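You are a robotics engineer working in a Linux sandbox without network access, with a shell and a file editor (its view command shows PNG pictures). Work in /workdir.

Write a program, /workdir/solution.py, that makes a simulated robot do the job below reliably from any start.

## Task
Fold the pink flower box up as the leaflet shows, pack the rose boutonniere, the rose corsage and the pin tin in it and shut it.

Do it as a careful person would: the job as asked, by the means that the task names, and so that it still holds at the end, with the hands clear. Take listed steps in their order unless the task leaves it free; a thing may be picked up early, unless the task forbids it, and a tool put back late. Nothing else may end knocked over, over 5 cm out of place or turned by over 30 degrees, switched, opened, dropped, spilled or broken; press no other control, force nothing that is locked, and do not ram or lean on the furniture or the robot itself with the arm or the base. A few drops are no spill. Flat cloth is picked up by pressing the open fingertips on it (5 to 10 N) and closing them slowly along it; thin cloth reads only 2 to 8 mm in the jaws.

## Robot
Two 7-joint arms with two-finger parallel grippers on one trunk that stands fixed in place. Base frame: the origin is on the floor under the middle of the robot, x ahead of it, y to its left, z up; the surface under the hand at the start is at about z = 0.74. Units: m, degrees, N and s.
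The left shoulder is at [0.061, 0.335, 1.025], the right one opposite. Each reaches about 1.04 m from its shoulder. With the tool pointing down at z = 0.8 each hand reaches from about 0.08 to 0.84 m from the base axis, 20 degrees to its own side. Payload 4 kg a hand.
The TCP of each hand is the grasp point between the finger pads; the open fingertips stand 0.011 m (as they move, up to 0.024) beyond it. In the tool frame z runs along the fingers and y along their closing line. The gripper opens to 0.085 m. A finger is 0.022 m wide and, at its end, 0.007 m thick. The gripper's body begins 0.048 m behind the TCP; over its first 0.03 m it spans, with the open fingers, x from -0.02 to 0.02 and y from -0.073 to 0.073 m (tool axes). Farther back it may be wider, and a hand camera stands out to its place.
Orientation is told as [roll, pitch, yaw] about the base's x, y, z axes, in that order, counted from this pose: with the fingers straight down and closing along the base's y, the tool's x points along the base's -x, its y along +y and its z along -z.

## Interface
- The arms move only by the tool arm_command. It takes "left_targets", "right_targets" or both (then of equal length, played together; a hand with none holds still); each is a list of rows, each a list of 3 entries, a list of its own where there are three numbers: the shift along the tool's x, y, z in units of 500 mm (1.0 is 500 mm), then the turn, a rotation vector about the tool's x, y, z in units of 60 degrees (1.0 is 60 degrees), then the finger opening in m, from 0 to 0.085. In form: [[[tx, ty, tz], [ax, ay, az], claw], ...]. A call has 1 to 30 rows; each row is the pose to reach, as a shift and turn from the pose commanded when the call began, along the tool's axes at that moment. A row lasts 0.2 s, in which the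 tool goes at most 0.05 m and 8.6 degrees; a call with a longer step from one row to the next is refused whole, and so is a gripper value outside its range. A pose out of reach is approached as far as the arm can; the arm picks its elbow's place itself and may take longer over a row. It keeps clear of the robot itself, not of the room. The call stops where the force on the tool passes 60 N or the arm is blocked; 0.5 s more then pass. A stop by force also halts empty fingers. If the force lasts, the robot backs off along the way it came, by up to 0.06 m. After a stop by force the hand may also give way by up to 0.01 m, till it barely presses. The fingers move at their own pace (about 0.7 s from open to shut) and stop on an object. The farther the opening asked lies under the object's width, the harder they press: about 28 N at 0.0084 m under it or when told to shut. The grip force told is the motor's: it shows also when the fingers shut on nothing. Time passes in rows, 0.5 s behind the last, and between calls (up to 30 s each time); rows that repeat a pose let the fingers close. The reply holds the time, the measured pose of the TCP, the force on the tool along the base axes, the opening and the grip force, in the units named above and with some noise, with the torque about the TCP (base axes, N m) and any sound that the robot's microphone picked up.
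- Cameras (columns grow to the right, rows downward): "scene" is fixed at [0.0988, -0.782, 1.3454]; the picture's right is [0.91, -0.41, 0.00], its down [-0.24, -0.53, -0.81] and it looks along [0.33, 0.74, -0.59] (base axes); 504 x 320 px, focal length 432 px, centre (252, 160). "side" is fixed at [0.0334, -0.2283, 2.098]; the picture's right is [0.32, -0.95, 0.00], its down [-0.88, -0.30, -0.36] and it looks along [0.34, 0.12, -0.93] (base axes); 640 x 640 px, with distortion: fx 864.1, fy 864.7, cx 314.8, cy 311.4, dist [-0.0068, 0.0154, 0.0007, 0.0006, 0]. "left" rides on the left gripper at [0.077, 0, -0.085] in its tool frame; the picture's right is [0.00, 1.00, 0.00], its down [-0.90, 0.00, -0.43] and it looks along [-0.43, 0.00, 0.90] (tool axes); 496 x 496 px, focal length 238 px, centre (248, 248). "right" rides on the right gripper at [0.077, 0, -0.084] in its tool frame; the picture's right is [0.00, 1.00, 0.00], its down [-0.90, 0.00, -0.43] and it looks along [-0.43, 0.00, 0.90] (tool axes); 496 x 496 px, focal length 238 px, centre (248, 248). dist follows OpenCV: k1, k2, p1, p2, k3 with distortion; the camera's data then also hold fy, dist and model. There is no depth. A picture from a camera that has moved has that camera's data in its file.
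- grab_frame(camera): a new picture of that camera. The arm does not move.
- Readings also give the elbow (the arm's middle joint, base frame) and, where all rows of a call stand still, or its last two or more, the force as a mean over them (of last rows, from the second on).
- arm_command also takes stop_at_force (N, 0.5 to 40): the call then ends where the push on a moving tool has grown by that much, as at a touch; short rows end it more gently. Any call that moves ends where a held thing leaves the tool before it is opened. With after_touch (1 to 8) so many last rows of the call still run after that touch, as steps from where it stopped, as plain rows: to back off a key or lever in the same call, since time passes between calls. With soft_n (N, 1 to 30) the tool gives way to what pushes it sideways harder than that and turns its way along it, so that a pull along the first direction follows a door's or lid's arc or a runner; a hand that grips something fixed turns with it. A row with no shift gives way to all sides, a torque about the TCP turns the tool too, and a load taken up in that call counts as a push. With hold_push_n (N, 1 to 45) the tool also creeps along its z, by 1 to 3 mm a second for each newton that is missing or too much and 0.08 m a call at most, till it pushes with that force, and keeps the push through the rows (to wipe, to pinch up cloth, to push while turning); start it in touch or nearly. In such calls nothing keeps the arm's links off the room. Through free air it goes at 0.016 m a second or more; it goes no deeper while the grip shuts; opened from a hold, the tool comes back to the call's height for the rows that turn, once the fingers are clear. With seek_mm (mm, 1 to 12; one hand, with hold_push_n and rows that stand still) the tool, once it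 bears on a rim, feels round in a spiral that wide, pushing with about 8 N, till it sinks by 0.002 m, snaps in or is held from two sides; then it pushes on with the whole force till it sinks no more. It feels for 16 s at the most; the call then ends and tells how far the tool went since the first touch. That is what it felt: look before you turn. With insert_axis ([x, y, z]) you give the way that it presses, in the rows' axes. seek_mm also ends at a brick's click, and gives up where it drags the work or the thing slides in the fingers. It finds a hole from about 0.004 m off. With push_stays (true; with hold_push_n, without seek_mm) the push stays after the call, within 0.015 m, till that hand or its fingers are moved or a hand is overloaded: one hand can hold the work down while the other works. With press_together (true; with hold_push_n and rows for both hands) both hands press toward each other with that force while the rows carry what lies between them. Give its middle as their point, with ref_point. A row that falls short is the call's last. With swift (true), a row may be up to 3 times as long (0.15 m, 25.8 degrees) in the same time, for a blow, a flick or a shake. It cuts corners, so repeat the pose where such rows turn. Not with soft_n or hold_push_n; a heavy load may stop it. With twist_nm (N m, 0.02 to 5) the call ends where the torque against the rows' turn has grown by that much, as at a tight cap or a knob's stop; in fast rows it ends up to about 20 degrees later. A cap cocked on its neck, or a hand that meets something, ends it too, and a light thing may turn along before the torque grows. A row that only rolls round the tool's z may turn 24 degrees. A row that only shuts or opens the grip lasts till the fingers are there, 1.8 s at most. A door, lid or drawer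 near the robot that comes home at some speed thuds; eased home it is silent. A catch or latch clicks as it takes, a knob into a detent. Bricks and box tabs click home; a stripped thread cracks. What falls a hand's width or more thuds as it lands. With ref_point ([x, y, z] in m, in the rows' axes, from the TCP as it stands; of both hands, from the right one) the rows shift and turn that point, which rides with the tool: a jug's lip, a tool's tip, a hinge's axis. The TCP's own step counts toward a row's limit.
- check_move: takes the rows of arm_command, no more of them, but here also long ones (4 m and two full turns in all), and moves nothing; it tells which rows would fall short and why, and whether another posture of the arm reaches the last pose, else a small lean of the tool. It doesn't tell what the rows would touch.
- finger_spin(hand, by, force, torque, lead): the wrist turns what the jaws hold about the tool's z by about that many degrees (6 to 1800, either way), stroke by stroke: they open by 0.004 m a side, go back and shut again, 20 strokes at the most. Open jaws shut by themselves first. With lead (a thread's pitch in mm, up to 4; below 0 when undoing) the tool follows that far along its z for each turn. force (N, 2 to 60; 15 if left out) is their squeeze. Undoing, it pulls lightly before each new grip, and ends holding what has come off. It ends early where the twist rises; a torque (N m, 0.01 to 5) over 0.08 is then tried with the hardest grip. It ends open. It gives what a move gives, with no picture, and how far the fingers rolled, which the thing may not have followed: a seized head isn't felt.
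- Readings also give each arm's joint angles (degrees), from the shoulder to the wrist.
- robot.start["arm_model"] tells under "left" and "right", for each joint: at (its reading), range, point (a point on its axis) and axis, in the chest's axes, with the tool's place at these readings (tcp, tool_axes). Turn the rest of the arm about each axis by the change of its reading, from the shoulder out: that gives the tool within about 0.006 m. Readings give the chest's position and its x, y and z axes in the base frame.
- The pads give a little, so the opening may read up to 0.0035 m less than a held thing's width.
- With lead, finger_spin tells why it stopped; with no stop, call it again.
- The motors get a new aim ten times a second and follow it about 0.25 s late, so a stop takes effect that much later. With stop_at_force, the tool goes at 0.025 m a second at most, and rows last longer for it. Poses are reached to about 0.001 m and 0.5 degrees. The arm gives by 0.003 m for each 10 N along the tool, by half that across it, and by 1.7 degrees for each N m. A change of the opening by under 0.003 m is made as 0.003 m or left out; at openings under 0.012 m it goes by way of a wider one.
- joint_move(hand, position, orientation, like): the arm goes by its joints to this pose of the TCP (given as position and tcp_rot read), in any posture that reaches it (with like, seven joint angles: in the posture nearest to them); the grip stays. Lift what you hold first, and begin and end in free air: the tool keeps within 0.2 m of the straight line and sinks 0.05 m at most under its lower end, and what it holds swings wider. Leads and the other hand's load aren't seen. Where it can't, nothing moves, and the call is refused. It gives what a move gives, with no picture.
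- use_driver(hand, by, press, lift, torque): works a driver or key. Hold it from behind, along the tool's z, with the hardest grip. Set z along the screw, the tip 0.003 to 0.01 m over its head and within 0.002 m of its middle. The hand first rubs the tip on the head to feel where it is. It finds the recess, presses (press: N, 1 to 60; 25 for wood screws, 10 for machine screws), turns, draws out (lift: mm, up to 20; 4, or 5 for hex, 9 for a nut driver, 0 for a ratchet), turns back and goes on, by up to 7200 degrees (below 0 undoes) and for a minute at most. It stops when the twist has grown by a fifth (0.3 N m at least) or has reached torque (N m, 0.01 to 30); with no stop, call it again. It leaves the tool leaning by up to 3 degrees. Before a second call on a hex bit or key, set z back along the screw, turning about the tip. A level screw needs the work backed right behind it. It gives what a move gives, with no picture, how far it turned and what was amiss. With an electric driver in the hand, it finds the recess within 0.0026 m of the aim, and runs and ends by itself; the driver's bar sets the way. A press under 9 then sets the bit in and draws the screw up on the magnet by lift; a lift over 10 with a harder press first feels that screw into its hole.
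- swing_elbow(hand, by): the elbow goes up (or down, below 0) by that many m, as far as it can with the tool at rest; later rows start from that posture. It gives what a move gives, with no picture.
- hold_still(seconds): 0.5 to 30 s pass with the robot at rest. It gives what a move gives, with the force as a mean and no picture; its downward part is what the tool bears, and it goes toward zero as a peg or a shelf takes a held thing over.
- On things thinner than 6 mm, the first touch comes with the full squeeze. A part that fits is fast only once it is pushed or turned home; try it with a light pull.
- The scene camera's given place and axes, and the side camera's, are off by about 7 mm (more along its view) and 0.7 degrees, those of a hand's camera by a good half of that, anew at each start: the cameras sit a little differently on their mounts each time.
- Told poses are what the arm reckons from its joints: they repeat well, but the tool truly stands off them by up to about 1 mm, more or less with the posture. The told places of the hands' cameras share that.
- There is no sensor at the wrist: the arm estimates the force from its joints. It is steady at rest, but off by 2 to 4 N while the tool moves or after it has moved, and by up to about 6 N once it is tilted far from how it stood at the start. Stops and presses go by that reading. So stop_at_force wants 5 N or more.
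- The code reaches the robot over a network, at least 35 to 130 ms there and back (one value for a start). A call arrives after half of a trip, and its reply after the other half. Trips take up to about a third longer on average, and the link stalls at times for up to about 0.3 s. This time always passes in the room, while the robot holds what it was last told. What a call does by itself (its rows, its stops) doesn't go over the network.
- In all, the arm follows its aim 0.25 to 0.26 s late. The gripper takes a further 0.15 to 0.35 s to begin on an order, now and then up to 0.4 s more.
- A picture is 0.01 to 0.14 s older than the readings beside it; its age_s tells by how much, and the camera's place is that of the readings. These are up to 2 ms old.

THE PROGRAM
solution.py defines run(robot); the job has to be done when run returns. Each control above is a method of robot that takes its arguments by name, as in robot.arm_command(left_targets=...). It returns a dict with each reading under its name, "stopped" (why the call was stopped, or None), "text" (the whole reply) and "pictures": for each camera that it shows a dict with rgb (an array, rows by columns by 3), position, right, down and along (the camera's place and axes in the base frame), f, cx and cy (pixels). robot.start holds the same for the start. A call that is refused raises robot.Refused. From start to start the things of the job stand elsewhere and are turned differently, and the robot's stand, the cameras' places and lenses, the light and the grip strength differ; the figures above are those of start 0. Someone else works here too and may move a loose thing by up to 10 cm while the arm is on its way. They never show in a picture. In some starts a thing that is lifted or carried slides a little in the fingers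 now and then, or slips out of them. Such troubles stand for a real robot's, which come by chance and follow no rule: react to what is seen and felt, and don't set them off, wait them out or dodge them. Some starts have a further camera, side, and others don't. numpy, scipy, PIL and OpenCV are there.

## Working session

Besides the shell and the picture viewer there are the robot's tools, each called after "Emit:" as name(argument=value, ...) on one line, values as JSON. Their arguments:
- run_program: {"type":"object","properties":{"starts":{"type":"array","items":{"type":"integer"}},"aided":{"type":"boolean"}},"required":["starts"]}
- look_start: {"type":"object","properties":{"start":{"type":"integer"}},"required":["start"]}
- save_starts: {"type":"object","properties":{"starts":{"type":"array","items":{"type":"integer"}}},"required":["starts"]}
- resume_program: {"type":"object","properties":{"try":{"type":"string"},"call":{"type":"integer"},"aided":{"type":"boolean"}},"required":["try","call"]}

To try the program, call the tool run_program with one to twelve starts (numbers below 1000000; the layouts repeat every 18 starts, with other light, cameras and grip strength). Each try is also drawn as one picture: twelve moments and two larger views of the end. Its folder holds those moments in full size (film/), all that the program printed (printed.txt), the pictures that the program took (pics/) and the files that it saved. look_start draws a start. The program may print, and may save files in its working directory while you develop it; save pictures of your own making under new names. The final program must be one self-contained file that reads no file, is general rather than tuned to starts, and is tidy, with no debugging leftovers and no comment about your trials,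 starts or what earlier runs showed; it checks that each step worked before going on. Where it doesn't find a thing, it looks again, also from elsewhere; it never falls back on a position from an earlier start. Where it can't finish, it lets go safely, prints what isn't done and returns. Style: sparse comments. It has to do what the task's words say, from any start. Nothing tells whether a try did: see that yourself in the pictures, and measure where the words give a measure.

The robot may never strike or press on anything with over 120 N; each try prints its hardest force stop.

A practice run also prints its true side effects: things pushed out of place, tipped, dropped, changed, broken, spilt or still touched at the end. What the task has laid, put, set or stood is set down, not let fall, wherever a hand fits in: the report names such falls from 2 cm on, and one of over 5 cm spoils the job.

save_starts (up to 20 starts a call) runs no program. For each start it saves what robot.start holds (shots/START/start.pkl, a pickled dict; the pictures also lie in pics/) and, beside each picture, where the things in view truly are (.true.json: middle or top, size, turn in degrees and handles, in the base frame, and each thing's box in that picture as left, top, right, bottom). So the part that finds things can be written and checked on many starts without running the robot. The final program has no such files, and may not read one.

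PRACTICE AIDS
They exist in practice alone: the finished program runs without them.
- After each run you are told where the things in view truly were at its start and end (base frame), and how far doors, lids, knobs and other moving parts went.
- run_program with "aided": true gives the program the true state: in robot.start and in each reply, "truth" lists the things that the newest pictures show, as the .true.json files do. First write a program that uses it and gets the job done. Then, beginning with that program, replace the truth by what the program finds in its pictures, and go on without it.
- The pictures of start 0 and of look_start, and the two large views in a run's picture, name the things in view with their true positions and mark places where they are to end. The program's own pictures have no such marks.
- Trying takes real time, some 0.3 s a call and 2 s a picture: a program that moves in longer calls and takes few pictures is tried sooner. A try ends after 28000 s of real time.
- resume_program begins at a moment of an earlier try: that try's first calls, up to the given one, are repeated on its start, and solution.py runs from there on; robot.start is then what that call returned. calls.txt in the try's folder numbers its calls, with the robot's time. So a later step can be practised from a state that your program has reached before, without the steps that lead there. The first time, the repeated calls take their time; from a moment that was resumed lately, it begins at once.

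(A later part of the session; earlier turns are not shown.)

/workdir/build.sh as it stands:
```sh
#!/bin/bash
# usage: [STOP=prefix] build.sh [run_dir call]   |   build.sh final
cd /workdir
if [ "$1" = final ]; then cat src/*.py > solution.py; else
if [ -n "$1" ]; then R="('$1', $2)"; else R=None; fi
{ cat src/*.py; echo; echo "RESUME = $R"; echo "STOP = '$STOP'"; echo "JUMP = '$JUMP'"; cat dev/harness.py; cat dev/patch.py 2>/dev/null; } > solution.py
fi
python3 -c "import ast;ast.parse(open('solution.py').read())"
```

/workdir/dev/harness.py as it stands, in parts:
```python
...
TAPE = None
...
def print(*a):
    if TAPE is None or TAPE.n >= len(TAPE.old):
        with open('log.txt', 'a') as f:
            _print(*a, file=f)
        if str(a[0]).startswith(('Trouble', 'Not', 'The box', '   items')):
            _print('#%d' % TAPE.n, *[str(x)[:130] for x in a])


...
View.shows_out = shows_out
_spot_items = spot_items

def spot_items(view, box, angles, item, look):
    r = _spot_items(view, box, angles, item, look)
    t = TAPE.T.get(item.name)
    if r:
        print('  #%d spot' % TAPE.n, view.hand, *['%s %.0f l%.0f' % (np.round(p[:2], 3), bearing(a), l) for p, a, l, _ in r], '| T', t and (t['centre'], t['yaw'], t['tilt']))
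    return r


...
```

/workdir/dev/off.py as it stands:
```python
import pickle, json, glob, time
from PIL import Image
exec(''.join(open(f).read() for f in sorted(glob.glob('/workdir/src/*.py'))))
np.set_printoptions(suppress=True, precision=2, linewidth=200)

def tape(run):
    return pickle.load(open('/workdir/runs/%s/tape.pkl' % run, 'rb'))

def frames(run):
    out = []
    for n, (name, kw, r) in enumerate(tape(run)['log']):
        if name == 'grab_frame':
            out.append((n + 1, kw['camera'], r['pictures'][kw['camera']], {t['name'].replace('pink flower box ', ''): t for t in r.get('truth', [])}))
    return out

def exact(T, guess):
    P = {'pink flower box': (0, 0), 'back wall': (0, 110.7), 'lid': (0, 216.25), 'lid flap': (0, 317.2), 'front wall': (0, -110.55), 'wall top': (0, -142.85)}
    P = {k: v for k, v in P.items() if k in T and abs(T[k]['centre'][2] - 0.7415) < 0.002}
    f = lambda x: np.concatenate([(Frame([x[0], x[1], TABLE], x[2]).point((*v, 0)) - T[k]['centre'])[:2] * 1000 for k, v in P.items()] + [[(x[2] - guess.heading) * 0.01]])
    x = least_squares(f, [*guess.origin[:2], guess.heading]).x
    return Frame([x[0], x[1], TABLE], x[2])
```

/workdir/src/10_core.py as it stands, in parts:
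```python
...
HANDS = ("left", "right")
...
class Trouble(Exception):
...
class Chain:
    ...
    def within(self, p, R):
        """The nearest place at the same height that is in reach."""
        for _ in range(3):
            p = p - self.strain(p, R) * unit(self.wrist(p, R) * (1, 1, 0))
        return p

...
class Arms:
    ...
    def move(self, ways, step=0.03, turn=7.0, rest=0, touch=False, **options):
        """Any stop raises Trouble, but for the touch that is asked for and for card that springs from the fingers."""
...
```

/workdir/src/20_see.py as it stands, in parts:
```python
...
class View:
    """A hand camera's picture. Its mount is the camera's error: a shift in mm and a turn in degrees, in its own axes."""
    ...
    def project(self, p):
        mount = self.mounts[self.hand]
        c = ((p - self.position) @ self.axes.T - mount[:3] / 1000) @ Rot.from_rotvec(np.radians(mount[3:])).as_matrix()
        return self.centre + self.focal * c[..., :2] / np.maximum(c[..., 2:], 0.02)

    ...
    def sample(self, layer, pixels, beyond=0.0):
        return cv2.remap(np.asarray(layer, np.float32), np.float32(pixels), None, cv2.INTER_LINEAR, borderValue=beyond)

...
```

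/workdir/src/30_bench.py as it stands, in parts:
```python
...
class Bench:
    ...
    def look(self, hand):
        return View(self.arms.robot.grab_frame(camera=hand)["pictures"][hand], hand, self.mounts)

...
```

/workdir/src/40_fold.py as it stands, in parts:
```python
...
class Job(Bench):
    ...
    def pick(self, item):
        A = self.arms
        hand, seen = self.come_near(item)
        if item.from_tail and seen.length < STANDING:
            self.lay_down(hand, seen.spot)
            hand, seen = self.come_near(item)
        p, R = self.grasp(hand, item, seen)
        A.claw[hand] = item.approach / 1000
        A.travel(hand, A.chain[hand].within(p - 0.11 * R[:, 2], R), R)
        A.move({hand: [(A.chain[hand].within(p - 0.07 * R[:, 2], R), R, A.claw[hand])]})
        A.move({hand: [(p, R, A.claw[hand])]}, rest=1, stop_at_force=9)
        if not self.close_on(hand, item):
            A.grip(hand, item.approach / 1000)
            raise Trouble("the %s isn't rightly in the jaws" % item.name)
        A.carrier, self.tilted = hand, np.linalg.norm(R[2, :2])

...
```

Emit:
run_program(starts=[3,13,0,8,17], aided=true)

```text
start 3: the program ran to its end; ended at 991 s after 565 calls; force stops 0; side effects: none; picture: runs/072_start3/film.png
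truly, at the start (base frame, m): pink flower box middle [0.612, -0.086, 0.741], turned 3.0 degrees; rose boutonniere middle [0.614, -0.345, 0.753], turned 2.0 degrees; pink flower box inside top [0.612, -0.084, 0.743], turned 3.0 degrees; rose corsage middle [0.554, 0.343, 0.755], turned -42.0 degrees; pin tin middle [0.463, -0.372, 0.75], turned -98.0 degrees; pink flower box left lid wing middle [0.496, 0.127, 0.741], turned to 0.0 degrees (shut 90.0, open 0.0); pink flower box lid middle [0.6, 0.13, 0.741], turned to 0.0 degrees (shut 90.0, open 0.0); pink flower box lid flap middle [0.595, 0.231, 0.741], turned to 0.0 degrees (shut 90.0, open 0.0); pink flower box left back ear middle [0.491, 0.015, 0.741], turned to 0.0 degrees (shut 90.0, open 0.0); pink flower box back wall middle [0.606, 0.025, 0.741], turned to -0.0 degrees (shut 90.0, open 0.0); pink flower box right lid wing middle [0.704, 0.139, 0.741], turned to 0.0 degrees (shut 90.0, open 0.0); pink flower box right back ear middle [0.722, 0.028, 0.741], turned to 0.0 degrees (shut 90.0, open 0.0); pink flower box left side middle [0.497, -0.092, 0.741], turned to -0.0 degrees (shut 90.0, open 0.0); pink flower box left front ear middle [0.503, -0.2, 0.741], turned to -0.0 degrees (shut 90.0, open 0.0); pink flower box inner wall middle [0.622, -0.261, 0.741], turned to -0.0 degrees (shut 90.0, open 0.0); pink flower box wall top middle [0.62, -0.229, 0.741], turned to -0.0 degrees (shut 90.0, open 0.0)
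truly, at the end (base frame, m): pink flower box middle [0.456, -0.062, 0.741], turned -2.0 degrees; rose boutonniere middle [0.475, -0.061, 0.756], turned -1.0 degrees; pink flower box inside top [0.456, -0.061, 0.743], turned -2.0 degrees; rose corsage middle [0.456, -0.101, 0.758], turned -177.0 degrees; pin tin middle [0.457, -0.013, 0.753], turned 14.0 degrees; pink flower box wall top middle [0.454, -0.141, 0.8], turned to 81.7 degrees (shut 90.0, open 0.0); pink flower box front wall middle [0.454, -0.144, 0.771], turned to 89.6 degrees (shut 90.0, open 0.0); pink flower box left front ear middle [0.397, -0.139, 0.771], turned to 89.6 degrees (shut 90.0, open 0.0); pink flower box lid flap middle [0.454, -0.132, 0.776], turned to 88.0 degrees (shut 90.0, open 0.0); pink flower box back wall middle [0.458, 0.02, 0.771], turned to 87.8 degrees (shut 90.0, open 0.0); pink flower box left back ear middle [0.401, 0.018, 0.771], turned to 89.5 degrees (shut 90.0, open 0.0); pink flower box inner wall middle [0.454, -0.137, 0.772], turned to 97.5 degrees (shut 90.0, open 0.0); pink flower box right front ear middle [0.512, -0.142, 0.771], turned to 89.6 degrees (shut 90.0, open 0.0); pink flower box right back ear middle [0.516, 0.015, 0.771], turned to 89.5 degrees (shut 90.0, open 0.0)
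truly, parts that move: pink flower box left lid wing turns from 90 (shut) to 0 (open) degrees: 0 at the start, 0 to 157.9 on the way, 92.9 at the end; pink flower box lid turns from 90 (shut) to 0 (open) degrees: 0 at the start, -0.3 to 91.8 on the way, 91.8 at the end; pink flower box lid flap turns from 90 (shut) to 0 (open) degrees: 0 at the start, 0 to 117.1 on the way, 88 at the end; pink flower box left back ear turns from 90 (shut) to 0 (open) degrees: 0 at the start, -73.8 to 145 on the way, 89.5 at the end; pink flower box back wall turns from 90 (shut) to 0 (open) degrees: -0 at the start, -0 to 90.4 on the way, 87.8 at the end; pink flower box right lid wing turns from 90 (shut) to 0 (open) degrees: 0 at the start, 0 to 157 on the way, 92.2 at the end; pink flower box right back ear turns from 90 (shut) to 0 (open) degrees: 0 at the start, -68.2 to 141.5 on the way, 89.5 at the end; pink flower box left side turns from 90 (shut) to 0 (open) degrees: -0 at the start, -0 to 159.7 on the way, 89.7 at the end
#449    items bout [19.  1. 16.] t3 cors [ 89. 404.  15.] t0 in [  15. -313.   10.] t0
#481    items bout [19.  1. 16.] t3 cors [  1. -39.  18.] t0 in [  15. -313.   10.] t0
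#499 Trouble in packing the pin tin: the pin tin isn't rightly in the jaws
#539    items bout [19.  2. 16.] t3 cors [  0. -39.  18.] t0 in [ 0. 49. 13.] t0
#565    items bout [20. -1. 16.] t3 cors [  2. -42.  18.] t0 in [ 1. 46. 13.] t0
#565 The box is folded, packed and shut.

start 13: the program ran to its end; ended at 937 s after 553 calls; force stops 0; side effects: none; picture: runs/072_start13/film.png
truly, at the start (base frame, m): pink flower box middle [0.437, -0.073, 0.741], turned 8.0 degrees; rose boutonniere middle [0.556, -0.389, 0.753], turned -29.0 degrees; pink flower box inside top [0.436, -0.071, 0.743], turned 8.0 degrees; rose corsage middle [0.459, 0.35, 0.755], turned -93.0 degrees; pin tin middle [0.297, -0.38, 0.75], turned 111.0 degrees; pink flower box right back ear middle [0.536, 0.05, 0.741], turned to 0.0 degrees (shut 90.0, open 0.0); pink flower box right lid wing middle [0.509, 0.16, 0.741], turned to 0.0 degrees (shut 90.0, open 0.0); pink flower box back wall middle [0.421, 0.037, 0.741], turned to -0.0 degrees (shut 90.0, open 0.0); pink flower box right side middle [0.551, -0.056, 0.741], turned to -0.0 degrees (shut 90.0, open 0.0); pink flower box lid middle [0.406, 0.142, 0.741], turned to 0.0 degrees (shut 90.0, open 0.0); pink flower box inner wall middle [0.461, -0.246, 0.741], turned to -0.0 degrees (shut 90.0, open 0.0); pink flower box lid flap middle [0.392, 0.241, 0.741], turned to 0.0 degrees (shut 90.0, open 0.0); pink flower box wall top middle [0.457, -0.214, 0.741], turned to -0.0 degrees (shut 90.0, open 0.0); pink flower box left back ear middle [0.307, 0.018, 0.741], turned to 0.0 degrees (shut 90.0, open 0.0); pink flower box left lid wing middle [0.302, 0.13, 0.741], turned to 0.0 degrees (shut 90.0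, open 0.0); pink flower box right front ear middle [0.566, -0.163, 0.741], turned to -0.0 degrees (shut 90.0, open 0.0)
truly, at the end (base frame, m): pink flower box middle [0.433, -0.065, 0.741], turned 8.0 degrees; rose boutonniere middle [0.449, -0.061, 0.756], turned 9.0 degrees; pink flower box inside top [0.433, -0.063, 0.743], turned 8.0 degrees; rose corsage middle [0.439, -0.102, 0.758], turned -161.0 degrees; pin tin middle [0.427, -0.016, 0.753], turned -128.0 degrees; pink flower box wall top middle [0.444, -0.143, 0.8], turned to 82.5 degrees (shut 90.0, open 0.0); pink flower box left front ear middle [0.387, -0.151, 0.771], turned to 89.6 degrees (shut 90.0, open 0.0); pink flower box front wall middle [0.445, -0.146, 0.771], turned to 89.6 degrees (shut 90.0, open 0.0); pink flower box lid flap middle [0.443, -0.135, 0.776], turned to 88.0 degrees (shut 90.0, open 0.0); pink flower box back wall middle [0.421, 0.017, 0.771], turned to 87.8 degrees (shut 90.0, open 0.0); pink flower box inner wall middle [0.444, -0.139, 0.772], turned to 96.8 degrees (shut 90.0, open 0.0); pink flower box right back ear middle [0.478, 0.021, 0.771], turned to 89.5 degrees (shut 90.0, open 0.0); pink flower box left back ear middle [0.365, 0.004, 0.771], turned to 89.5 degrees (shut 90.0, open 0.0); pink flower box right front ear middle [0.501, -0.135, 0.771], turned to 89.6 degrees (shut 90.0, open 0.0); pink flower box lid middle [0.432, -0.058, 0.8], turned to 91.8 degrees (shut 90.0, open 0.0)
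truly, parts that move: pink flower box right back ear turns from 90 (shut) to 0 (open) degrees: 0 at the start, -69.4 to 145.7 on the way, 89.5 at the end; pink flower box right lid wing turns from 90 (shut) to 0 (open) degrees: 0 at the start, 0 to 156.3 on the way, 92 at the end; pink flower box back wall turns from 90 (shut) to 0 (open) degrees: -0 at the start, -0.1 to 90.4 on the way, 87.8 at the end; pink flower box right side turns from 90 (shut) to 0 (open) degrees: -0 at the start, -0 to 158.3 on the way, 89.7 at the end; pink flower box lid turns from 90 (shut) to 0 (open) degrees: 0 at the start, -0.3 to 91.8 on the way, 91.8 at the end; pink flower box inner wall turns from 90 (shut) to 0 (open) degrees: -0 at the start, -0 to 99 on the way, 96.8 at the end; pink flower box lid flap turns from 90 (shut) to 0 (open) degrees: 0 at the start, 0 to 118.5 on the way, 88 at the end; pink flower box wall top turns from 90 (shut) to 0 (open) degrees: -0 at the start, -0 to 98.3 on the way, 82.5 at the end
#433    items bout [17.  1. 16.] t3 cors [ 82. 404.  15.] t0 in [-176. -298.   10.] t0
#451 Trouble in packing the rose corsage: the rose corsage isn't rightly in the jaws
#491    items bout [16.  2. 16.] t3 cors [  0. -37.  18.] t0 in [-179. -296.   10.] t0
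#527    items bout [15.  3. 16.] t3 cors [ -1. -36.  18.] t0 in [ 1. 52. 13.] t0
#553    items bout [16. -1. 16.] t3 cors [  0. -40.  18.] t0 in [-0. 47. 13.] t0
#553 The box is folded, packed and shut.

start 0: the program ran to its end; ended at 911 s after 526 calls; force stops 0; side effects: none; picture: runs/072_start0/film.png
truly, at the start (base frame, m): pink flower box middle [0.463, -0.114, 0.741], turned -14.0 degrees; rose boutonniere middle [0.449, -0.391, 0.753], turned 7.0 degrees; pink flower box inside top [0.464, -0.113, 0.743], turned -14.0 degrees; rose corsage middle [0.588, 0.284, 0.755], turned 21.0 degrees; pin tin middle [0.357, -0.377, 0.75], turned -62.0 degrees; pink flower box left lid wing middle [0.414, 0.124, 0.741], turned to 0.0 degrees (shut 90.0, open 0.0); pink flower box lid middle [0.515, 0.096, 0.741], turned to 0.0 degrees (shut 90.0, open 0.0); pink flower box left back ear middle [0.377, 0.018, 0.741], turned to 0.0 degrees (shut 90.0, open 0.0); pink flower box back wall middle [0.49, -0.007, 0.741], turned to -0.0 degrees (shut 90.0, open 0.0); pink flower box lid flap middle [0.539, 0.194, 0.741], turned to 0.0 degrees (shut 90.0, open 0.0); pink flower box right lid wing middle [0.617, 0.074, 0.741], turned to 0.0 degrees (shut 90.0, open 0.0); pink flower box inner wall middle [0.421, -0.284, 0.741], turned to -0.0 degrees (shut 90.0, open 0.0); pink flower box wall top middle [0.429, -0.253, 0.741], turned to -0.0 degrees (shut 90.0, open 0.0); pink flower box right back ear middle [0.601, -0.037, 0.741], turned to 0.0 degrees (shut 90.0, open 0.0); pink flower box front wall middle [0.437, -0.222, 0.741], turned to -0.0 degrees (shut 90.0, open 0.0); pink flower box left side middle [0.351, -0.086, 0.741], turned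 to -0.0 degrees (shut 90.0, open 0.0)
truly, at the end (base frame, m): pink flower box middle [0.449, -0.065, 0.741], turned -1.0 degrees; rose boutonniere middle [0.467, -0.063, 0.756], turned -1.0 degrees; pink flower box inside top [0.449, -0.064, 0.743], turned -1.0 degrees; rose corsage middle [0.447, -0.104, 0.758], turned 4.0 degrees; pin tin middle [0.45, -0.015, 0.753], turned 87.0 degrees; pink flower box wall top middle [0.448, -0.144, 0.8], turned to 81.5 degrees (shut 90.0, open 0.0); pink flower box front wall middle [0.448, -0.147, 0.771], turned to 89.6 degrees (shut 90.0, open 0.0); pink flower box back wall middle [0.45, 0.017, 0.771], turned to 87.8 degrees (shut 90.0, open 0.0); pink flower box lid flap middle [0.449, -0.136, 0.776], turned to 88.0 degrees (shut 90.0, open 0.0); pink flower box left front ear middle [0.391, -0.143, 0.771], turned to 89.6 degrees (shut 90.0, open 0.0); pink flower box inner wall middle [0.448, -0.14, 0.772], turned to 97.7 degrees (shut 90.0, open 0.0); pink flower box left back ear middle [0.393, 0.014, 0.771], turned to 89.5 degrees (shut 90.0, open 0.0); pink flower box right front ear middle [0.506, -0.144, 0.771], turned to 89.6 degrees (shut 90.0, open 0.0); pink flower box right back ear middle [0.507, 0.013, 0.771], turned to 89.5 degrees (shut 90.0, open 0.0); pink flower box lid middle [0.449, -0.058, 0.8], turned to 91.8 degrees (shut 90.0, open 0.0)
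truly, parts that move: pink flower box left lid wing turns from 90 (shut) to 0 (open) degrees: 0 at the start, 0 to 156.3 on the way, 92 at the end; pink flower box lid turns from 90 (shut) to 0 (open) degrees: 0 at the start, -0.3 to 91.8 on the way, 91.8 at the end; pink flower box left back ear turns from 90 (shut) to 0 (open) degrees: 0 at the start, -74.9 to 145.4 on the way, 89.5 at the end; pink flower box back wall turns from 90 (shut) to 0 (open) degrees: -0 at the start, -0.1 to 90.4 on the way, 87.8 at the end; pink flower box lid flap turns from 90 (shut) to 0 (open) degrees: 0 at the start, 0 to 116.1 on the way, 88 at the end; pink flower box right lid wing turns from 90 (shut) to 0 (open) degrees: 0 at the start, 0 to 155.8 on the way, 91.7 at the end; pink flower box inner wall turns from 90 (shut) to 0 (open) degrees: -0 at the start, -0 to 109.3 on the way, 97.7 at the end; pink flower box wall top turns from 90 (shut) to 0 (open) degrees: -0 at the start, -0 to 98.1 on the way, 81.5 at the end
#431    items bout [19.  2. 16.] t3 cors [136. 350.  15.] t0 in [ -87. -314.   10.] t0
#464    items bout [19.  3. 16.] t3 cors [ -0. -39.  18.] t0 in [ -87. -314.   10.] t0
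#500    items bout [20.  3. 16.] t3 cors [  0. -38.  18.] t0 in [ 2. 52. 13.] t0
#526    items bout [19.  2. 16.] t3 cors [ -1. -39.  18.] t0 in [ 1. 50. 13.] t0
#526 The box is folded, packed and shut.

start 8: the program ran to its end; ended at 926 s after 530 calls; force stops 0; side effects: none; picture: runs/072_start8/film.png
truly, at the start (base frame, m): pink flower box middle [0.411, -0.052, 0.741], turned 0.0 degrees; rose boutonniere middle [0.519, -0.305, 0.753], turned 22.0 degrees; pink flower box inside top [0.411, -0.05, 0.743], turned 0.0 degrees; rose corsage middle [0.341, 0.386, 0.755], turned -78.0 degrees; pin tin middle [0.298, -0.32, 0.75], turned -146.0 degrees; pink flower box right lid wing middle [0.514, 0.169, 0.741], turned to 0.0 degrees (shut 90.0, open 0.0); pink flower box right back ear middle [0.526, 0.057, 0.741], turned to 0.0 degrees (shut 90.0, open 0.0); flower box leaflet middle [0.691, 0.012, 0.873], turned -81.0 degrees; pink flower box lid middle [0.409, 0.165, 0.741], turned to 0.0 degrees (shut 90.0, open 0.0); pink flower box back wall middle [0.41, 0.059, 0.741], turned to -0.0 degrees (shut 90.0, open 0.0); pink flower box lid flap middle [0.409, 0.265, 0.741], turned to 0.0 degrees (shut 90.0, open 0.0); pink flower box right side middle [0.527, -0.051, 0.741], turned to -0.0 degrees (shut 90.0, open 0.0); pink flower box inner wall middle [0.412, -0.227, 0.741], turned to -0.0 degrees (shut 90.0, open 0.0); pink flower box left lid wing middle [0.305, 0.167, 0.741], turned to 0.0 degrees (shut 90.0, open 0.0); pink flower box wall top middle [0.412, -0.195, 0.741], turned to -0.0 degrees (shut 90.0, open 0.0); pink flower box right front ear middle [0.527, -0.158, 0.741], turned to -0.0 degrees (shut 90.0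, open 0.0)
truly, at the end (base frame, m): pink flower box middle [0.395, -0.041, 0.741], turned 4.0 degrees; rose boutonniere middle [0.413, -0.038, 0.756], turned 3.0 degrees; pink flower box inside top [0.395, -0.039, 0.743], turned 4.0 degrees; rose corsage middle [0.399, -0.08, 0.758], turned -172.0 degrees; pin tin middle [0.393, 0.01, 0.753], turned -26.0 degrees; pink flower box wall top middle [0.4, -0.119, 0.8], turned to 81.6 degrees (shut 90.0, open 0.0); pink flower box front wall middle [0.4, -0.123, 0.771], turned to 89.6 degrees (shut 90.0, open 0.0); pink flower box back wall middle [0.39, 0.042, 0.771], turned to 87.8 degrees (shut 90.0, open 0.0); pink flower box right back ear middle [0.448, 0.041, 0.771], turned to 89.5 degrees (shut 90.0, open 0.0); pink flower box lid flap middle [0.4, -0.111, 0.776], turned to 88.0 degrees (shut 90.0, open 0.0); pink flower box inner wall middle [0.4, -0.116, 0.772], turned to 97.6 degrees (shut 90.0, open 0.0); pink flower box right front ear middle [0.457, -0.116, 0.771], turned to 89.6 degrees (shut 90.0, open 0.0); pink flower box left front ear middle [0.343, -0.123, 0.771], turned to 89.6 degrees (shut 90.0, open 0.0); pink flower box left back ear middle [0.333, 0.034, 0.771], turned to 89.5 degrees (shut 90.0, open 0.0); pink flower box lid middle [0.395, -0.034, 0.8], turned to 91.8 degrees (shut 90.0, open 0.0)
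truly, parts that move: pink flower box right lid wing turns from 90 (shut) to 0 (open) degrees: 0 at the start, 0 to 155.5 on the way, 91.3 at the end; pink flower box right back ear turns from 90 (shut) to 0 (open) degrees: 0 at the start, -70.4 to 144.1 on the way, 89.5 at the end; pink flower box lid turns from 90 (shut) to 0 (open) degrees: 0 at the start, -0.4 to 91.8 on the way, 91.8 at the end; pink flower box back wall turns from 90 (shut) to 0 (open) degrees: -0 at the start, -0.1 to 90.4 on the way, 87.8 at the end; pink flower box lid flap turns from 90 (shut) to 0 (open) degrees: 0 at the start, 0 to 117.6 on the way, 88 at the end; pink flower box right side turns from 90 (shut) to 0 (open) degrees: -0 at the start, -0 to 158.6 on the way, 89.3 at the end; pink flower box inner wall turns from 90 (shut) to 0 (open) degrees: -0 at the start, -0 to 109.5 on the way, 97.6 at the end; pink flower box left lid wing turns from 90 (shut) to 0 (open) degrees: 0 at the start, 0 to 156.2 on the way, 91.9 at the end
#433    items bout [19.  2. 16.] t3 cors [-27. 428.  15.] t0 in [-112. -275.   10.] t0
#469    items bout [17.  2. 16.] t3 cors [  0. -39.  18.] t0 in [-117. -273.   10.] t0
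#505    items bout [17.  2. 16.] t3 cors [  0. -39.  18.] t0 in [ 1. 52. 13.] t0
#530    items bout [20.  0. 16.] t3 cors [  3. -41.  18.] t0 in [ 3. 49. 13.] t0
#530 The box is folded, packed and shut.

start 17: the program ran to its end; ended at 948 s after 534 calls; force stops 0; side effects: none; picture: runs/072_start17/film.png
truly, at the start (base frame, m): pink flower box middle [0.61, 0.078, 0.741], turned -174.0 degrees; rose boutonniere middle [0.724, -0.297, 0.753], turned -3.0 degrees; pink flower box inside top [0.61, 0.077, 0.743], turned -174.0 degrees; rose corsage middle [0.718, 0.47, 0.755], turned -47.0 degrees; pin tin middle [0.8, -0.382, 0.75], turned 141.0 degrees; pink flower box right lid wing middle [0.528, -0.151, 0.741], turned to 0.0 degrees (shut 90.0, open 0.0); pink flower box lid middle [0.632, -0.137, 0.741], turned to 0.0 degrees (shut 90.0, open 0.0); pink flower box lid flap middle [0.642, -0.237, 0.741], turned to 0.0 degrees (shut 90.0, open 0.0); pink flower box right back ear middle [0.506, -0.041, 0.741], turned to 0.0 degrees (shut 90.0, open 0.0); pink flower box back wall middle [0.621, -0.032, 0.741], turned to -0.0 degrees (shut 90.0, open 0.0); pink flower box right front ear middle [0.484, 0.174, 0.741], turned to -0.0 degrees (shut 90.0, open 0.0); pink flower box left lid wing middle [0.736, -0.13, 0.741], turned to 0.0 degrees (shut 90.0, open 0.0); pink flower box right side middle [0.495, 0.066, 0.741], turned to -0.0 degrees (shut 90.0, open 0.0); pink flower box front wall middle [0.598, 0.189, 0.741], turned to -0.0 degrees (shut 90.0, open 0.0); pink flower box wall top middle [0.595, 0.221, 0.741], turned to -0.0 degrees (shut 90.0, open 0.0); pink flower box inner wall middle [0.592, 0.252, 0.741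], turned to -0.0 degrees (shut 90.0, open 0.0)
truly, at the end (base frame, m): pink flower box middle [0.503, 0.066, 0.741], turned -179.0 degrees; rose boutonniere middle [0.521, 0.066, 0.756], turned 1.0 degrees; pink flower box inside top [0.503, 0.064, 0.743], turned -179.0 degrees; rose corsage middle [0.501, 0.104, 0.758], turned -170.0 degrees; pin tin middle [0.503, 0.018, 0.753], turned -68.0 degrees; pink flower box wall top middle [0.502, 0.144, 0.8], turned to 81.0 degrees (shut 90.0, open 0.0); pink flower box right front ear middle [0.444, 0.143, 0.771], turned to 89.6 degrees (shut 90.0, open 0.0); pink flower box right back ear middle [0.447, -0.014, 0.771], turned to 89.5 degrees (shut 90.0, open 0.0); pink flower box front wall middle [0.501, 0.147, 0.771], turned to 89.6 degrees (shut 90.0, open 0.0); pink flower box back wall middle [0.505, -0.017, 0.771], turned to 87.8 degrees (shut 90.0, open 0.0); pink flower box lid flap middle [0.502, 0.136, 0.776], turned to 88.0 degrees (shut 90.0, open 0.0); pink flower box inner wall middle [0.502, 0.14, 0.772], turned to 98.2 degrees (shut 90.0, open 0.0); pink flower box left front ear middle [0.559, 0.145, 0.771], turned to 89.6 degrees (shut 90.0, open 0.0); pink flower box left back ear middle [0.562, -0.012, 0.771], turned to 89.5 degrees (shut 90.0, open 0.0)
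truly, parts that move: pink flower box right lid wing turns from 90 (shut) to 0 (open) degrees: 0 at the start, 0 to 155.7 on the way, 91.5 at the end; pink flower box lid turns from 90 (shut) to 0 (open) degrees: 0 at the start, -0.4 to 91.8 on the way, 91.8 at the end; pink flower box lid flap turns from 90 (shut) to 0 (open) degrees: 0 at the start, 0 to 117.4 on the way, 88 at the end; pink flower box right back ear turns from 90 (shut) to 0 (open) degrees: 0 at the start, -72.9 to 145.4 on the way, 89.5 at the end; pink flower box back wall turns from 90 (shut) to 0 (open) degrees: -0 at the start, -0 to 90.4 on the way, 87.8 at the end; pink flower box right front ear turns from 90 (shut) to 0 (open) degrees: -0 at the start, -72.9 to 144.1 on the way, 89.6 at the end; pink flower box left lid wing turns from 90 (shut) to 0 (open) degrees: 0 at the start, 0 to 156 on the way, 91.7 at the end; pink flower box right side turns from 90 (shut) to 0 (open) degrees: -0 at the start, -0 to 159.4 on the way, 89.7 at the end
#443    items bout [20.  1. 16.] t3 cors [ 229. -400.   15.] t0 in [285. 454.  10.] t0
#476    items bout [20.  1. 16.] t3 cors [ -0. -37.  18.] t1 in [285. 454.  10.] t0
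#509    items bout [20.  1. 16.] t3 cors [ -0. -38.  18.] t1 in [ 0. 48. 13.] t0
#534    items bout [20. -2. 16.] t3 cors [  1. -40.  18.] t1 in [ 1. 46. 13.] t0
#534 The box is folded, packed and shut.
```

```bash
cd /workdir; cat > dev/bout.py <<'E'
exec(open('/workdir/dev/off.py').read())
import sys,os
for run in sys.argv[1:]:
    run=os.path.basename(run); t=tape(run); out=[]; h=None; cur=[]
    for n,(name,kw,r) in enumerate(t['log'],1):
        if not isinstance(r,dict) or 't' not in r: continue
        if name=='hold_still' and kw['seconds']==0.5:
            cur.append(r[h+'_grasp_force'])
            if len(cur)==4:
                if np.mean(cur)>0.17 or c>30: out.append('#%d %.1f>%.1f/%.1f'%(n,c,r[h+'_finger_gap']*1000,np.mean(cur)))
                cur=[]
        for g in HANDS:
            if kw.get(g+'_targets') and kw[g+'_targets'][-1][2]>0.001: h=g; c=kw[g+'_targets'][-1][2]*1000
        if r['stopped'] and n>330: out.append('#%d!'%n)
    print(run,*out)
E
python3 dev/bout.py runs/072_*; grep -B4 -A8 Trouble runs/072_start13/log.txt | grep "spot\|Trouble" | cut -c1-150;  grep -B4 -A8 Trouble runs/072_start3/log.txt | grep "spot\|Trouble" | cut -c1-150
```

```text
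072_start0 #403 11.2>11.3/0.5 #409 10.9>11.6/0.2 #415 10.6>11.3/1.5 #426 10.6>11.3/1.9 #447 43.5>47.6/8.6 #459 43.5>47.6/8.6 #484 44.0>49.6/16.2 #495 44.0>49.6/16.4
072_start13 #405 11.2>11.2/1.1 #411 10.9>11.5/0.3 #417 10.6>11.2/2.2 #428 10.6>11.2/2.1 #449 43.5>43.2/0.1 #475 43.5>46.7/12.6 #486 43.5>46.1/11.0 #511 44.0>49.6/24.2 #522 44.0>49.6/24.3
072_start17 #414 11.5>11.7/0.3 #420 11.2>11.7/0.4 #426 10.9>11.1/1.4 #438 10.9>11.1/1.3 #459 43.5>48.0/7.5 #471 43.5>47.7/6.7 #492 44.0>49.5/20.1 #504 44.0>49.5/20.0
072_start3 #420 11.2>11.2/1.0 #426 10.9>11.7/0.6 #432 10.6>11.2/2.2 #444 10.6>11.2/2.0 #465 43.5>47.3/14.0 #476 43.5>47.3/13.7 #497 44.0>44.5/0.1 #523 44.0>49.7/23.2 #534 44.0>49.7/22.8
072_start8 #405 11.2>11.6/0.7 #411 10.9>11.6/0.7 #417 10.6>11.2/1.6 #428 10.6>11.2/1.8 #453 43.5>47.6/9.2 #464 43.5>47.6/8.8 #489 44.0>49.6/18.1 #500 44.0>49.6/18.4
  #438 spot left [0.461 0.35 ] 82 l52 | T ([0.459, 0.35, 0.755], -93.0, 0)
  #441 spot left [0.46  0.351] 84 l51 | T ([0.459, 0.35, 0.755], -93.0, 0)
Trouble in packing the rose corsage: the rose corsage isn't rightly in the jaws
  #464 spot left [0.481 0.291] 81 l51 | T ([0.48, 0.292, 0.755], -94.0, 0)
  #467 spot left [0.481 0.292] 83 l50 | T ([0.48, 0.292, 0.755], -94.0, 0)
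  #486 spot right [ 0.463 -0.373] 94 l52 | T ([0.463, -0.372, 0.75], -98.0, 0)
  #489 spot right [ 0.461 -0.372] 103 l53 | T ([0.463, -0.372, 0.75], -98.0, 0)
Trouble in packing the pin tin: the pin tin isn't rightly in the jaws
  #512 spot right [ 0.442 -0.322] 96 l54 | T ([0.442, -0.322, 0.75], -105.0, 0)
  #515 spot right [ 0.44  -0.322] 105 l52 | T ([0.442, -0.322, 0.75], -105.0, 0)
```

```bash
cd /workdir; cat src/20_see.py
```

```text
def mirrored(points):
    return points + [(-x, y) for x, y in points[::-1]]


def blank_panels():
    """Name: (parent, direction from its crease, the crease's distance from the middle, outline), as the blank lies flat."""
    panels = {
        "base": (None, (0, 1), 0, mirrored([(HALF_X, -HALF_Y), (HALF_X, HALF_Y)])),
        "front": ("base", (0, -1), HALF_Y, mirrored([(86, -139.5), (86, -HALF_Y)])),
        "top": ("front", (0, -1), 139.5, mirrored([(83, -146.2), (83, -139.5)])),
        "inner": ("top", (0, -1), 146.2, mirrored([(80.8, -201.3), (83.3, -146.2)])),
        "back": ("base", (0, 1), HALF_Y, mirrored([(86, HALF_Y), (86, LID_Y)])),
        "lid": ("back", (0, 1), LID_Y, mirrored([(WING_X, LID_Y), (WING_X, FLAP_Y)])),
        "flap": ("lid", (0, 1), FLAP_Y, mirrored([(78, FLAP_Y), (66, FLAP_Y + FLAP)]))}
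    wing = [(WING_X, 145), (92, 147), (101, 153), (110, 163), (120.5, 178), (132.1, 199), (132.1, 266), (WING_X, 286)]
    for s in (-1, 1):
        edge = s * 144.4
        panels["tab", s] = ("inner", (0, -1), 201, [(30 * s, -201), (65 * s, -201), (65 * s, -204), (30 * s, -204)])
        panels["side", s] = ("base", (s, 0), HALF_X, [(s * HALF_X, -EAR_Y), (edge, -EAR_Y), (edge, EAR_Y), (s * HALF_X, EAR_Y)])
        panels["wing", s] = ("lid", (s, 0), WING_X, [(s * x, y) for x, y in wing])
        for e in (-1, 1):
            ear = [(89.5, EAR_Y), (142.5, EAR_Y), (142.5, 117), (132, 138), (89.5, 138)]
            panels["ear", s, e] = (("side", s), (0, e), EAR_Y, [(s * x, e * y) for x, y in ear])
    return panels


PANELS = blank_panels()


def slabs(angles):
    """The corners of every panel, in the box's frame, with the creases folded by these angles."""
    placed, corners = {None: (np.eye(3), np.zeros(3))}, {}
    for name, (parent, out, crease, outline) in PANELS.items():
        R, t = placed[parent]
        if angles.get(name):
            pivot = np.array([out[0] * crease, out[1] * crease, CARD / 2])
            S = rot([out[1], -out[0], 0], angles[name])
            R, t = R @ S, t + R @ (pivot - S @ pivot)
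        placed[name] = R, t
        corners[name] = np.array([(x, y, z) for z in (0 if angles else 2, CARD) for x, y in outline]) @ R.T + t
    R, t = placed["back" if angles.get("tipped") else "base"]
    return {name: (points - t) @ R for name, points in corners.items()}


class View:
    """A hand camera's picture. Its mount is the camera's error: a shift in mm and a turn in degrees, in its own axes."""

    def __init__(self, picture, hand, mounts):
        self.hand, self.mounts = hand, mounts
        self.position = np.array(picture["position"], float)
        self.axes = np.array([picture[k] for k in ("right", "down", "along")], float)
        self.focal = np.array([picture["f"], picture.get("fy", picture["f"])])
        self.centre = np.array([picture["cx"], picture["cy"]]) - 0.5
        self.rgb = cv2.GaussianBlur(np.asarray(picture["rgb"], np.float32), (0, 0), 0.7) + 4
        r, g, b = self.rgb.transpose(2, 0, 1)
        self.hue = np.log(r * b / g ** 2)
        table = (self.hue > -0.5) & (self.hue < -0.25) & (g > 30)
        if table.sum() > 2000:  # takes the colour cast out
            r = r * 0.86 / np.median((r / g)[table])
        self.red = r - g
        self.leaf = self.hue < -0.65
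        self.green = (self.hue < -0.17) & ~self.leaf & (r < g) & (g > 30)
        self.pink = (self.hue > 0.1) & (r > 1.1 * g) & (r > 50)
        self.clear = np.ones(r.shape, np.uint8)
        fingers = np.array([(0, 1), (0, 0.9), (0.33, 0.67), (0.41, 0.67), (0.425, 0.54), (0.575, 0.54), (0.59, 0.67), (0.67, 0.67), (1, 0.9), (1, 1)])
        cv2.fillPoly(self.clear, [np.int32(fingers * r.shape[::-1])], 0)

    def project(self, p):
        mount = self.mounts[self.hand]
        c = ((p - self.position) @ self.axes.T - mount[:3] / 1000) @ Rot.from_rotvec(np.radians(mount[3:])).as_matrix()
        return self.centre + self.focal * c[..., :2] / np.maximum(c[..., 2:], 0.02)

    def onto_table(self, p):
        return self.position + (p - self.position) * (self.position[2] - TABLE) / np.maximum(self.position[2] - p[:, 2:], 0.03)

    def sample(self, layer, pixels, beyond=0.0):
        return cv2.remap(np.asarray(layer, np.float32), np.float32(pixels), None, cv2.INTER_LINEAR, borderValue=beyond)

    def silhouette(self, box, corners):
        mask = np.zeros(self.hue.shape, np.uint8)
        for points in corners:
            cv2.fillConvexPoly(mask, cv2.convexHull(np.int32(self.project(box.point(points)) * 16)), 1, shift=4)
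        return mask

    def edges(self, box, angles, span):
        """Pairs places on the box's outline with where its pink meets the table's green; also counts the places in view."""
        corners = slabs(angles)
        rows, first = [], 0
        for points in corners.values():
            pixels = self.project(box.point(points))
            hull = cv2.convexHull(np.float32(pixels), returnPoints=False)[:, 0]
            for i, j in zip(hull, np.roll(hull, -1)):
                d = pixels[j] - pixels[i]
                n = min(int(np.linalg.norm(d) / 4), 60)
                rows += [(first + i, first + j, (k + 0.5) / n, *unit([d[1], -d[0]])) for k in range(n)]
            first += len(points)
        rows = np.array(rows)
        ends, share, normal = rows[:, :2].astype(int), rows[:, 2:3], rows[:, 3:]
        at = self.project(box.point(between(corners, ends, share)))
        steps = np.arange(-span - 3, span + 3.1, 0.5)
        line = at[:, None] + normal[:, None] * steps[:, None]
        exposed = self.sample(self.silhouette(box, corners.values()), line, 1)[:, (steps > 2) & (steps < 6)].max(1) == 0
        exposed &= self.sample(self.clear, line).min(1) > 0.99
        red, pink, green = (self.sample(layer, line) for layer in (self.red, self.pink, self.green))
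        fall = (red[:, 4:-8] - red[:, 8:-4]) * (pink[:, :-12] > 0.5) * (green[:, 12:] > 0.5)
        k = fall.argmax(1)
        part = red[np.arange(len(at))[:, None], k[:, None] + np.arange(13)]
        inside = np.clip((part - part[:, -1:]) / np.maximum(part[:, :1] - part[:, -1:], 1), 0, 1)
        seen = at + normal * (steps[k] + 0.5 * (inside.sum(1) - 0.5))[:, None]
        keep = exposed & (fall.max(1) > 12)
        in_view = keep | exposed & ((pink + green)[:, [0, -1]].min(1) > 0.5)
        return ends[keep], share[keep], normal[keep], seen[keep], int(in_view.sum())

    def shows_out(self, box, angles, rival):
        """Of the pixels where card would stand out at the rival angles, how many show card, and how many there are."""
        folded = cv2.dilate(self.silhouette(box, slabs(angles).values()), np.ones((7, 7), np.uint8))
        region = (self.silhouette(box, slabs({**angles, **rival}).values()) > folded) & (self.clear > 0)
        return np.array([self.pink[region].sum(), region.sum()])


def between(corners, ends, share):
    points = np.vstack(list(corners.values()))
    return points[ends[:, 0]] * (1 - share) + points[ends[:, 1]] * share


def fit_box(views, box, angles, free=(), mounts=None):
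    """Lays the box's outline on the pictures; frees its place, some creases and, if given, the cameras' mounts.

    Returns the place, the angles and the share of the outline that was found there."""
    def unpack(x):
        if mounts:
            mounts.update(zip(HANDS, x[-12:].reshape(2, 6)))
        return Frame([x[0] / 1000, x[1] / 1000, TABLE], x[2]), {**angles, **dict(zip(free, x[3:]))}

    def misses(x):
        place, folds = unpack(x)
        corners = slabs(folds)
        return np.concatenate([((view.project(place.point(between(corners, ends, share))) - seen) * normal).sum(1)
                               for view, (ends, share, normal, seen, _) in zip(views, pairs)])

    x = np.r_[box.origin[:2] * 1000, box.heading, [angles[n] for n in free], np.zeros(12 if mounts else 0)]
    weight = np.r_[0.2, 0.2, 0.4, [0.25] * len(free), [0.3, 0.3, 0.15, 3, 3, 3] * 2 if mounts else []]
    start = x.copy()
    for span in (14, 7, 3, 3):
        pairs = [view.edges(*unpack(x), span) for view in views]
        x = least_squares(lambda x: np.r_[misses(x), (x - start) * weight], x, loss="cauchy", f_scale=span / 5, x_scale="jac", max_nfev=10).x
    found = (np.abs(misses(x)) < 2).sum() / max(60, sum(p[-1] for p in pairs))
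    return (*unpack(x), found)


class Chart:
    """A grid on a level plane, onto which pictures are laid."""

    def __init__(self, low, high, cell, height=0.0):
        self.low, self.cell = np.array(low, float), cell
        x, y = np.meshgrid(*(np.arange(a, b, cell) for a, b in zip(low, high)))
        self.points = np.dstack([x, y, np.full(x.shape, TABLE + height)])

    def lay(self, view, layer):
        return view.sample(layer, view.project(self.points))

    def index(self, p):
        return (np.asarray(p)[..., :2] - self.low) / self.cell

    def cover(self, shapes):
        mask = np.zeros(self.points.shape[:2], np.uint8)
        for points in shapes:
            cv2.fillConvexPoly(mask, cv2.convexHull(np.int32(self.index(points) * 16)), 1, shift=4)
        return mask


def search_box(views, near, angles, headings):
    """The box's rough place, by matching its shape all over the table, at these headings."""
    chart, stamp = Chart((-0.3, -1.1), (1.3, 1.1), 0.008), Chart((-0.36, -0.36), (0.361, 0.361), 0.008)
    votes = [chart.lay(v, v.clear * (v.pink * 1.0 - v.green)) for v in views]
    corners, best = slabs(angles).values(), (-np.inf, None)
    for heading in headings:
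        box, scores = Frame(near, heading), 0
        for view, vote in zip(views, votes):
            shape = stamp.cover(view.onto_table(box.point(points)) - box.origin for points in corners)
            scores = scores + cv2.matchTemplate(vote, np.float32(shape), cv2.TM_CCORR)
        _, score, _, (column, row) = cv2.minMaxLoc(scores)
        if score > best[0]:
            best = score, Frame(chart.points[row, column] + (0.36, 0.36, 0), heading)
    return best[1]


Sighting = namedtuple("Sighting", "spot axis length spread")


def principal(points):
    """The long direction of some level points, and their spreads across and along it, in mm."""
    variances, axes = np.linalg.eigh(np.cov(points[:, :2].T * 1000))
    return np.array([*axes[:, 1], 0]), *np.sqrt(variances)


def sighting(item, points, leaves=()):
    """Where to take an item that covers these places, its direction and its size in mm."""
    whole = np.vstack([points, *leaves])
    axis, narrow, wide = principal(points)
    if wide < 1.2 * narrow:
        axis = principal(whole)[0]
    along = points @ axis * 1000 * np.sign(-(((whole - whole.mean(0)) @ axis) ** 3).sum())
    if item.from_tail and np.ptp(along) > STANDING:
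        points = points[along < along.min() + 28]
        axis = principal(points)[0]
        axis *= np.sign((whole.mean(0) - points.mean(0)) @ axis)
        points = points + axis * (item.from_tail - 14) / 1000
    return Sighting(points.mean(0), axis, np.ptp(along), narrow)


def blobs(mask, bridge):
    closed = cv2.morphologyEx(np.uint8(mask), cv2.MORPH_CLOSE, np.ones((bridge, bridge)))
    return cv2.findContours(closed, cv2.RETR_EXTERNAL, cv2.CHAIN_APPROX_NONE)[0]


def spot_items(view, box, angles, item, look):
    """Sightings of what has this look, on the table."""
    centre = view.position[:2]
    chart = Chart(centre - 0.5, centre + 0.5, 0.0015, look.height / 1000)
    grown = cv2.dilate(view.silhouette(box, slabs(angles).values()), np.ones((9, 9), np.uint8))
    level = np.median(view.rgb[view.green][:, 0]) if view.green.any() else 255
    pale = (np.abs(view.hue) < 0.17) & (view.rgb[..., 0] > 1.2 * level)
    mask = chart.lay(view, (view.pink if look.pink else pale) & (view.clear > grown)) > 0.5
    ground, leaf = chart.lay(view, view.green | view.leaf) > 0.5, chart.lay(view, view.leaf) > 0.5
    whole = chart.lay(view, view.clear) > 0.99
    found = []
    for contour in blobs(mask, 3):
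        if not look.area[0] < cv2.contourArea(contour) * 1.5 ** 2 < look.area[1]:
            continue
        blob = cv2.drawContours(np.zeros(mask.shape, np.uint8), [contour], 0, 1, -1)
        inner, outer, near = (cv2.dilate(blob, np.ones((n, n))) > 0 for n in (5, 11, 31))
        seen = sighting(item, chart.points[blob > 0], chart.points[leaf & near])
        apart = ground[outer > inner].mean() > 0.55 and whole[inner].all()
        if apart and look.spread[0] < seen.spread < look.spread[1] and seen.length < 95 and leaf[near].sum() * 1.5 ** 2 >= look.leaves:
            found.append(seen)
    return found


FLOOR = np.dstack(np.broadcast_arrays(*np.meshgrid(np.arange(-78.0, 79), np.arange(-68.0, 75)), 12))


def newly_covered(view, box, item, packed):
    """Marks the largest thing on the tray's floor that isn't among the marks of what is packed; seen from straight above."""
    hue = view.sample(view.hue, view.project(box.point(FLOOR)), 1)
    covered = np.uint8(hue < 0.7 * np.percentile(hue, 70))
    new = cv2.morphologyEx(np.uint8(covered > cv2.dilate(packed, np.ones((7, 7)))), cv2.MORPH_OPEN, np.ones((4, 4)))
    marks, pink = np.zeros_like(packed), item.looks[0].pink
    for contour in sorted(blobs(new, 21 if pink else 5), key=cv2.contourArea)[-1:]:
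        cv2.drawContours(marks, [cv2.convexHull(contour) if pink else contour], 0, 1, -1)
    return marks if marks.sum() > 450 else None
```

```bash
cd /workdir; python3 - <<'E'
p='src/20_see.py'; s=open(p).read()
s=s.replace('"spot axis length spread")','"spot axis length spread cover")')
s=s.replace('''    whole = np.vstack([points, *leaves])
    axis, narrow''','''    cover, whole = points, np.vstack([points, *leaves])
    axis, narrow''')
s=s.replace("np.ptp(along), narrow)","np.ptp(along), narrow, cover)")
s=s.replace('''    def shows_out(self''','''    def bare(self, points):
        """The share of these places where the table shows."""
        return self.sample(self.green, self.project(points)[None]).mean()

    def shows_out(self''')
open(p,'w').write(s)
p='src/40_fold.py'; s=open(p).read()
s=s.replace('''        A.move({hand: [(A.chain[hand].within(p - 0.07 * R[:, 2], R), R, A.claw[hand])]})
        A.move({hand: [(p, R, A.claw[hand])]}, rest=1, stop_at_force=9)
''','''        A.move({hand: [(A.chain[hand].within(p - 0.07 * R[:, 2], R), R, A.claw[hand])]})
        for near in A.chain[hand].within(p - 0.035 * R[:, 2], R), p:
            A.move({hand: [(near, R, A.claw[hand])]}, rest=1, stop_at_force=9)
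            if self.look(hand).bare(seen.cover) > 0.4:
                raise Trouble("the %s has been moved" % item.name)
''')
open(p,'w').write(s)
p='dev/harness.py'; s=open(p).read()
s=s.replace("for p, a, l, _ in r]","for p, a, l, *_ in r]")
s=s.replace("_spot_items = spot_items",'''_bare = View.bare


def bare(self, points):
    r = _bare(self, points)
    print('  #%d bare %.2f' % (TAPE.n, r))
    return r


View.bare = bare
_spot_items = spot_items''')
open(p,'w').write(s)
E
./build.sh; cp -r src old/src_h
```

```text
(no output)
```

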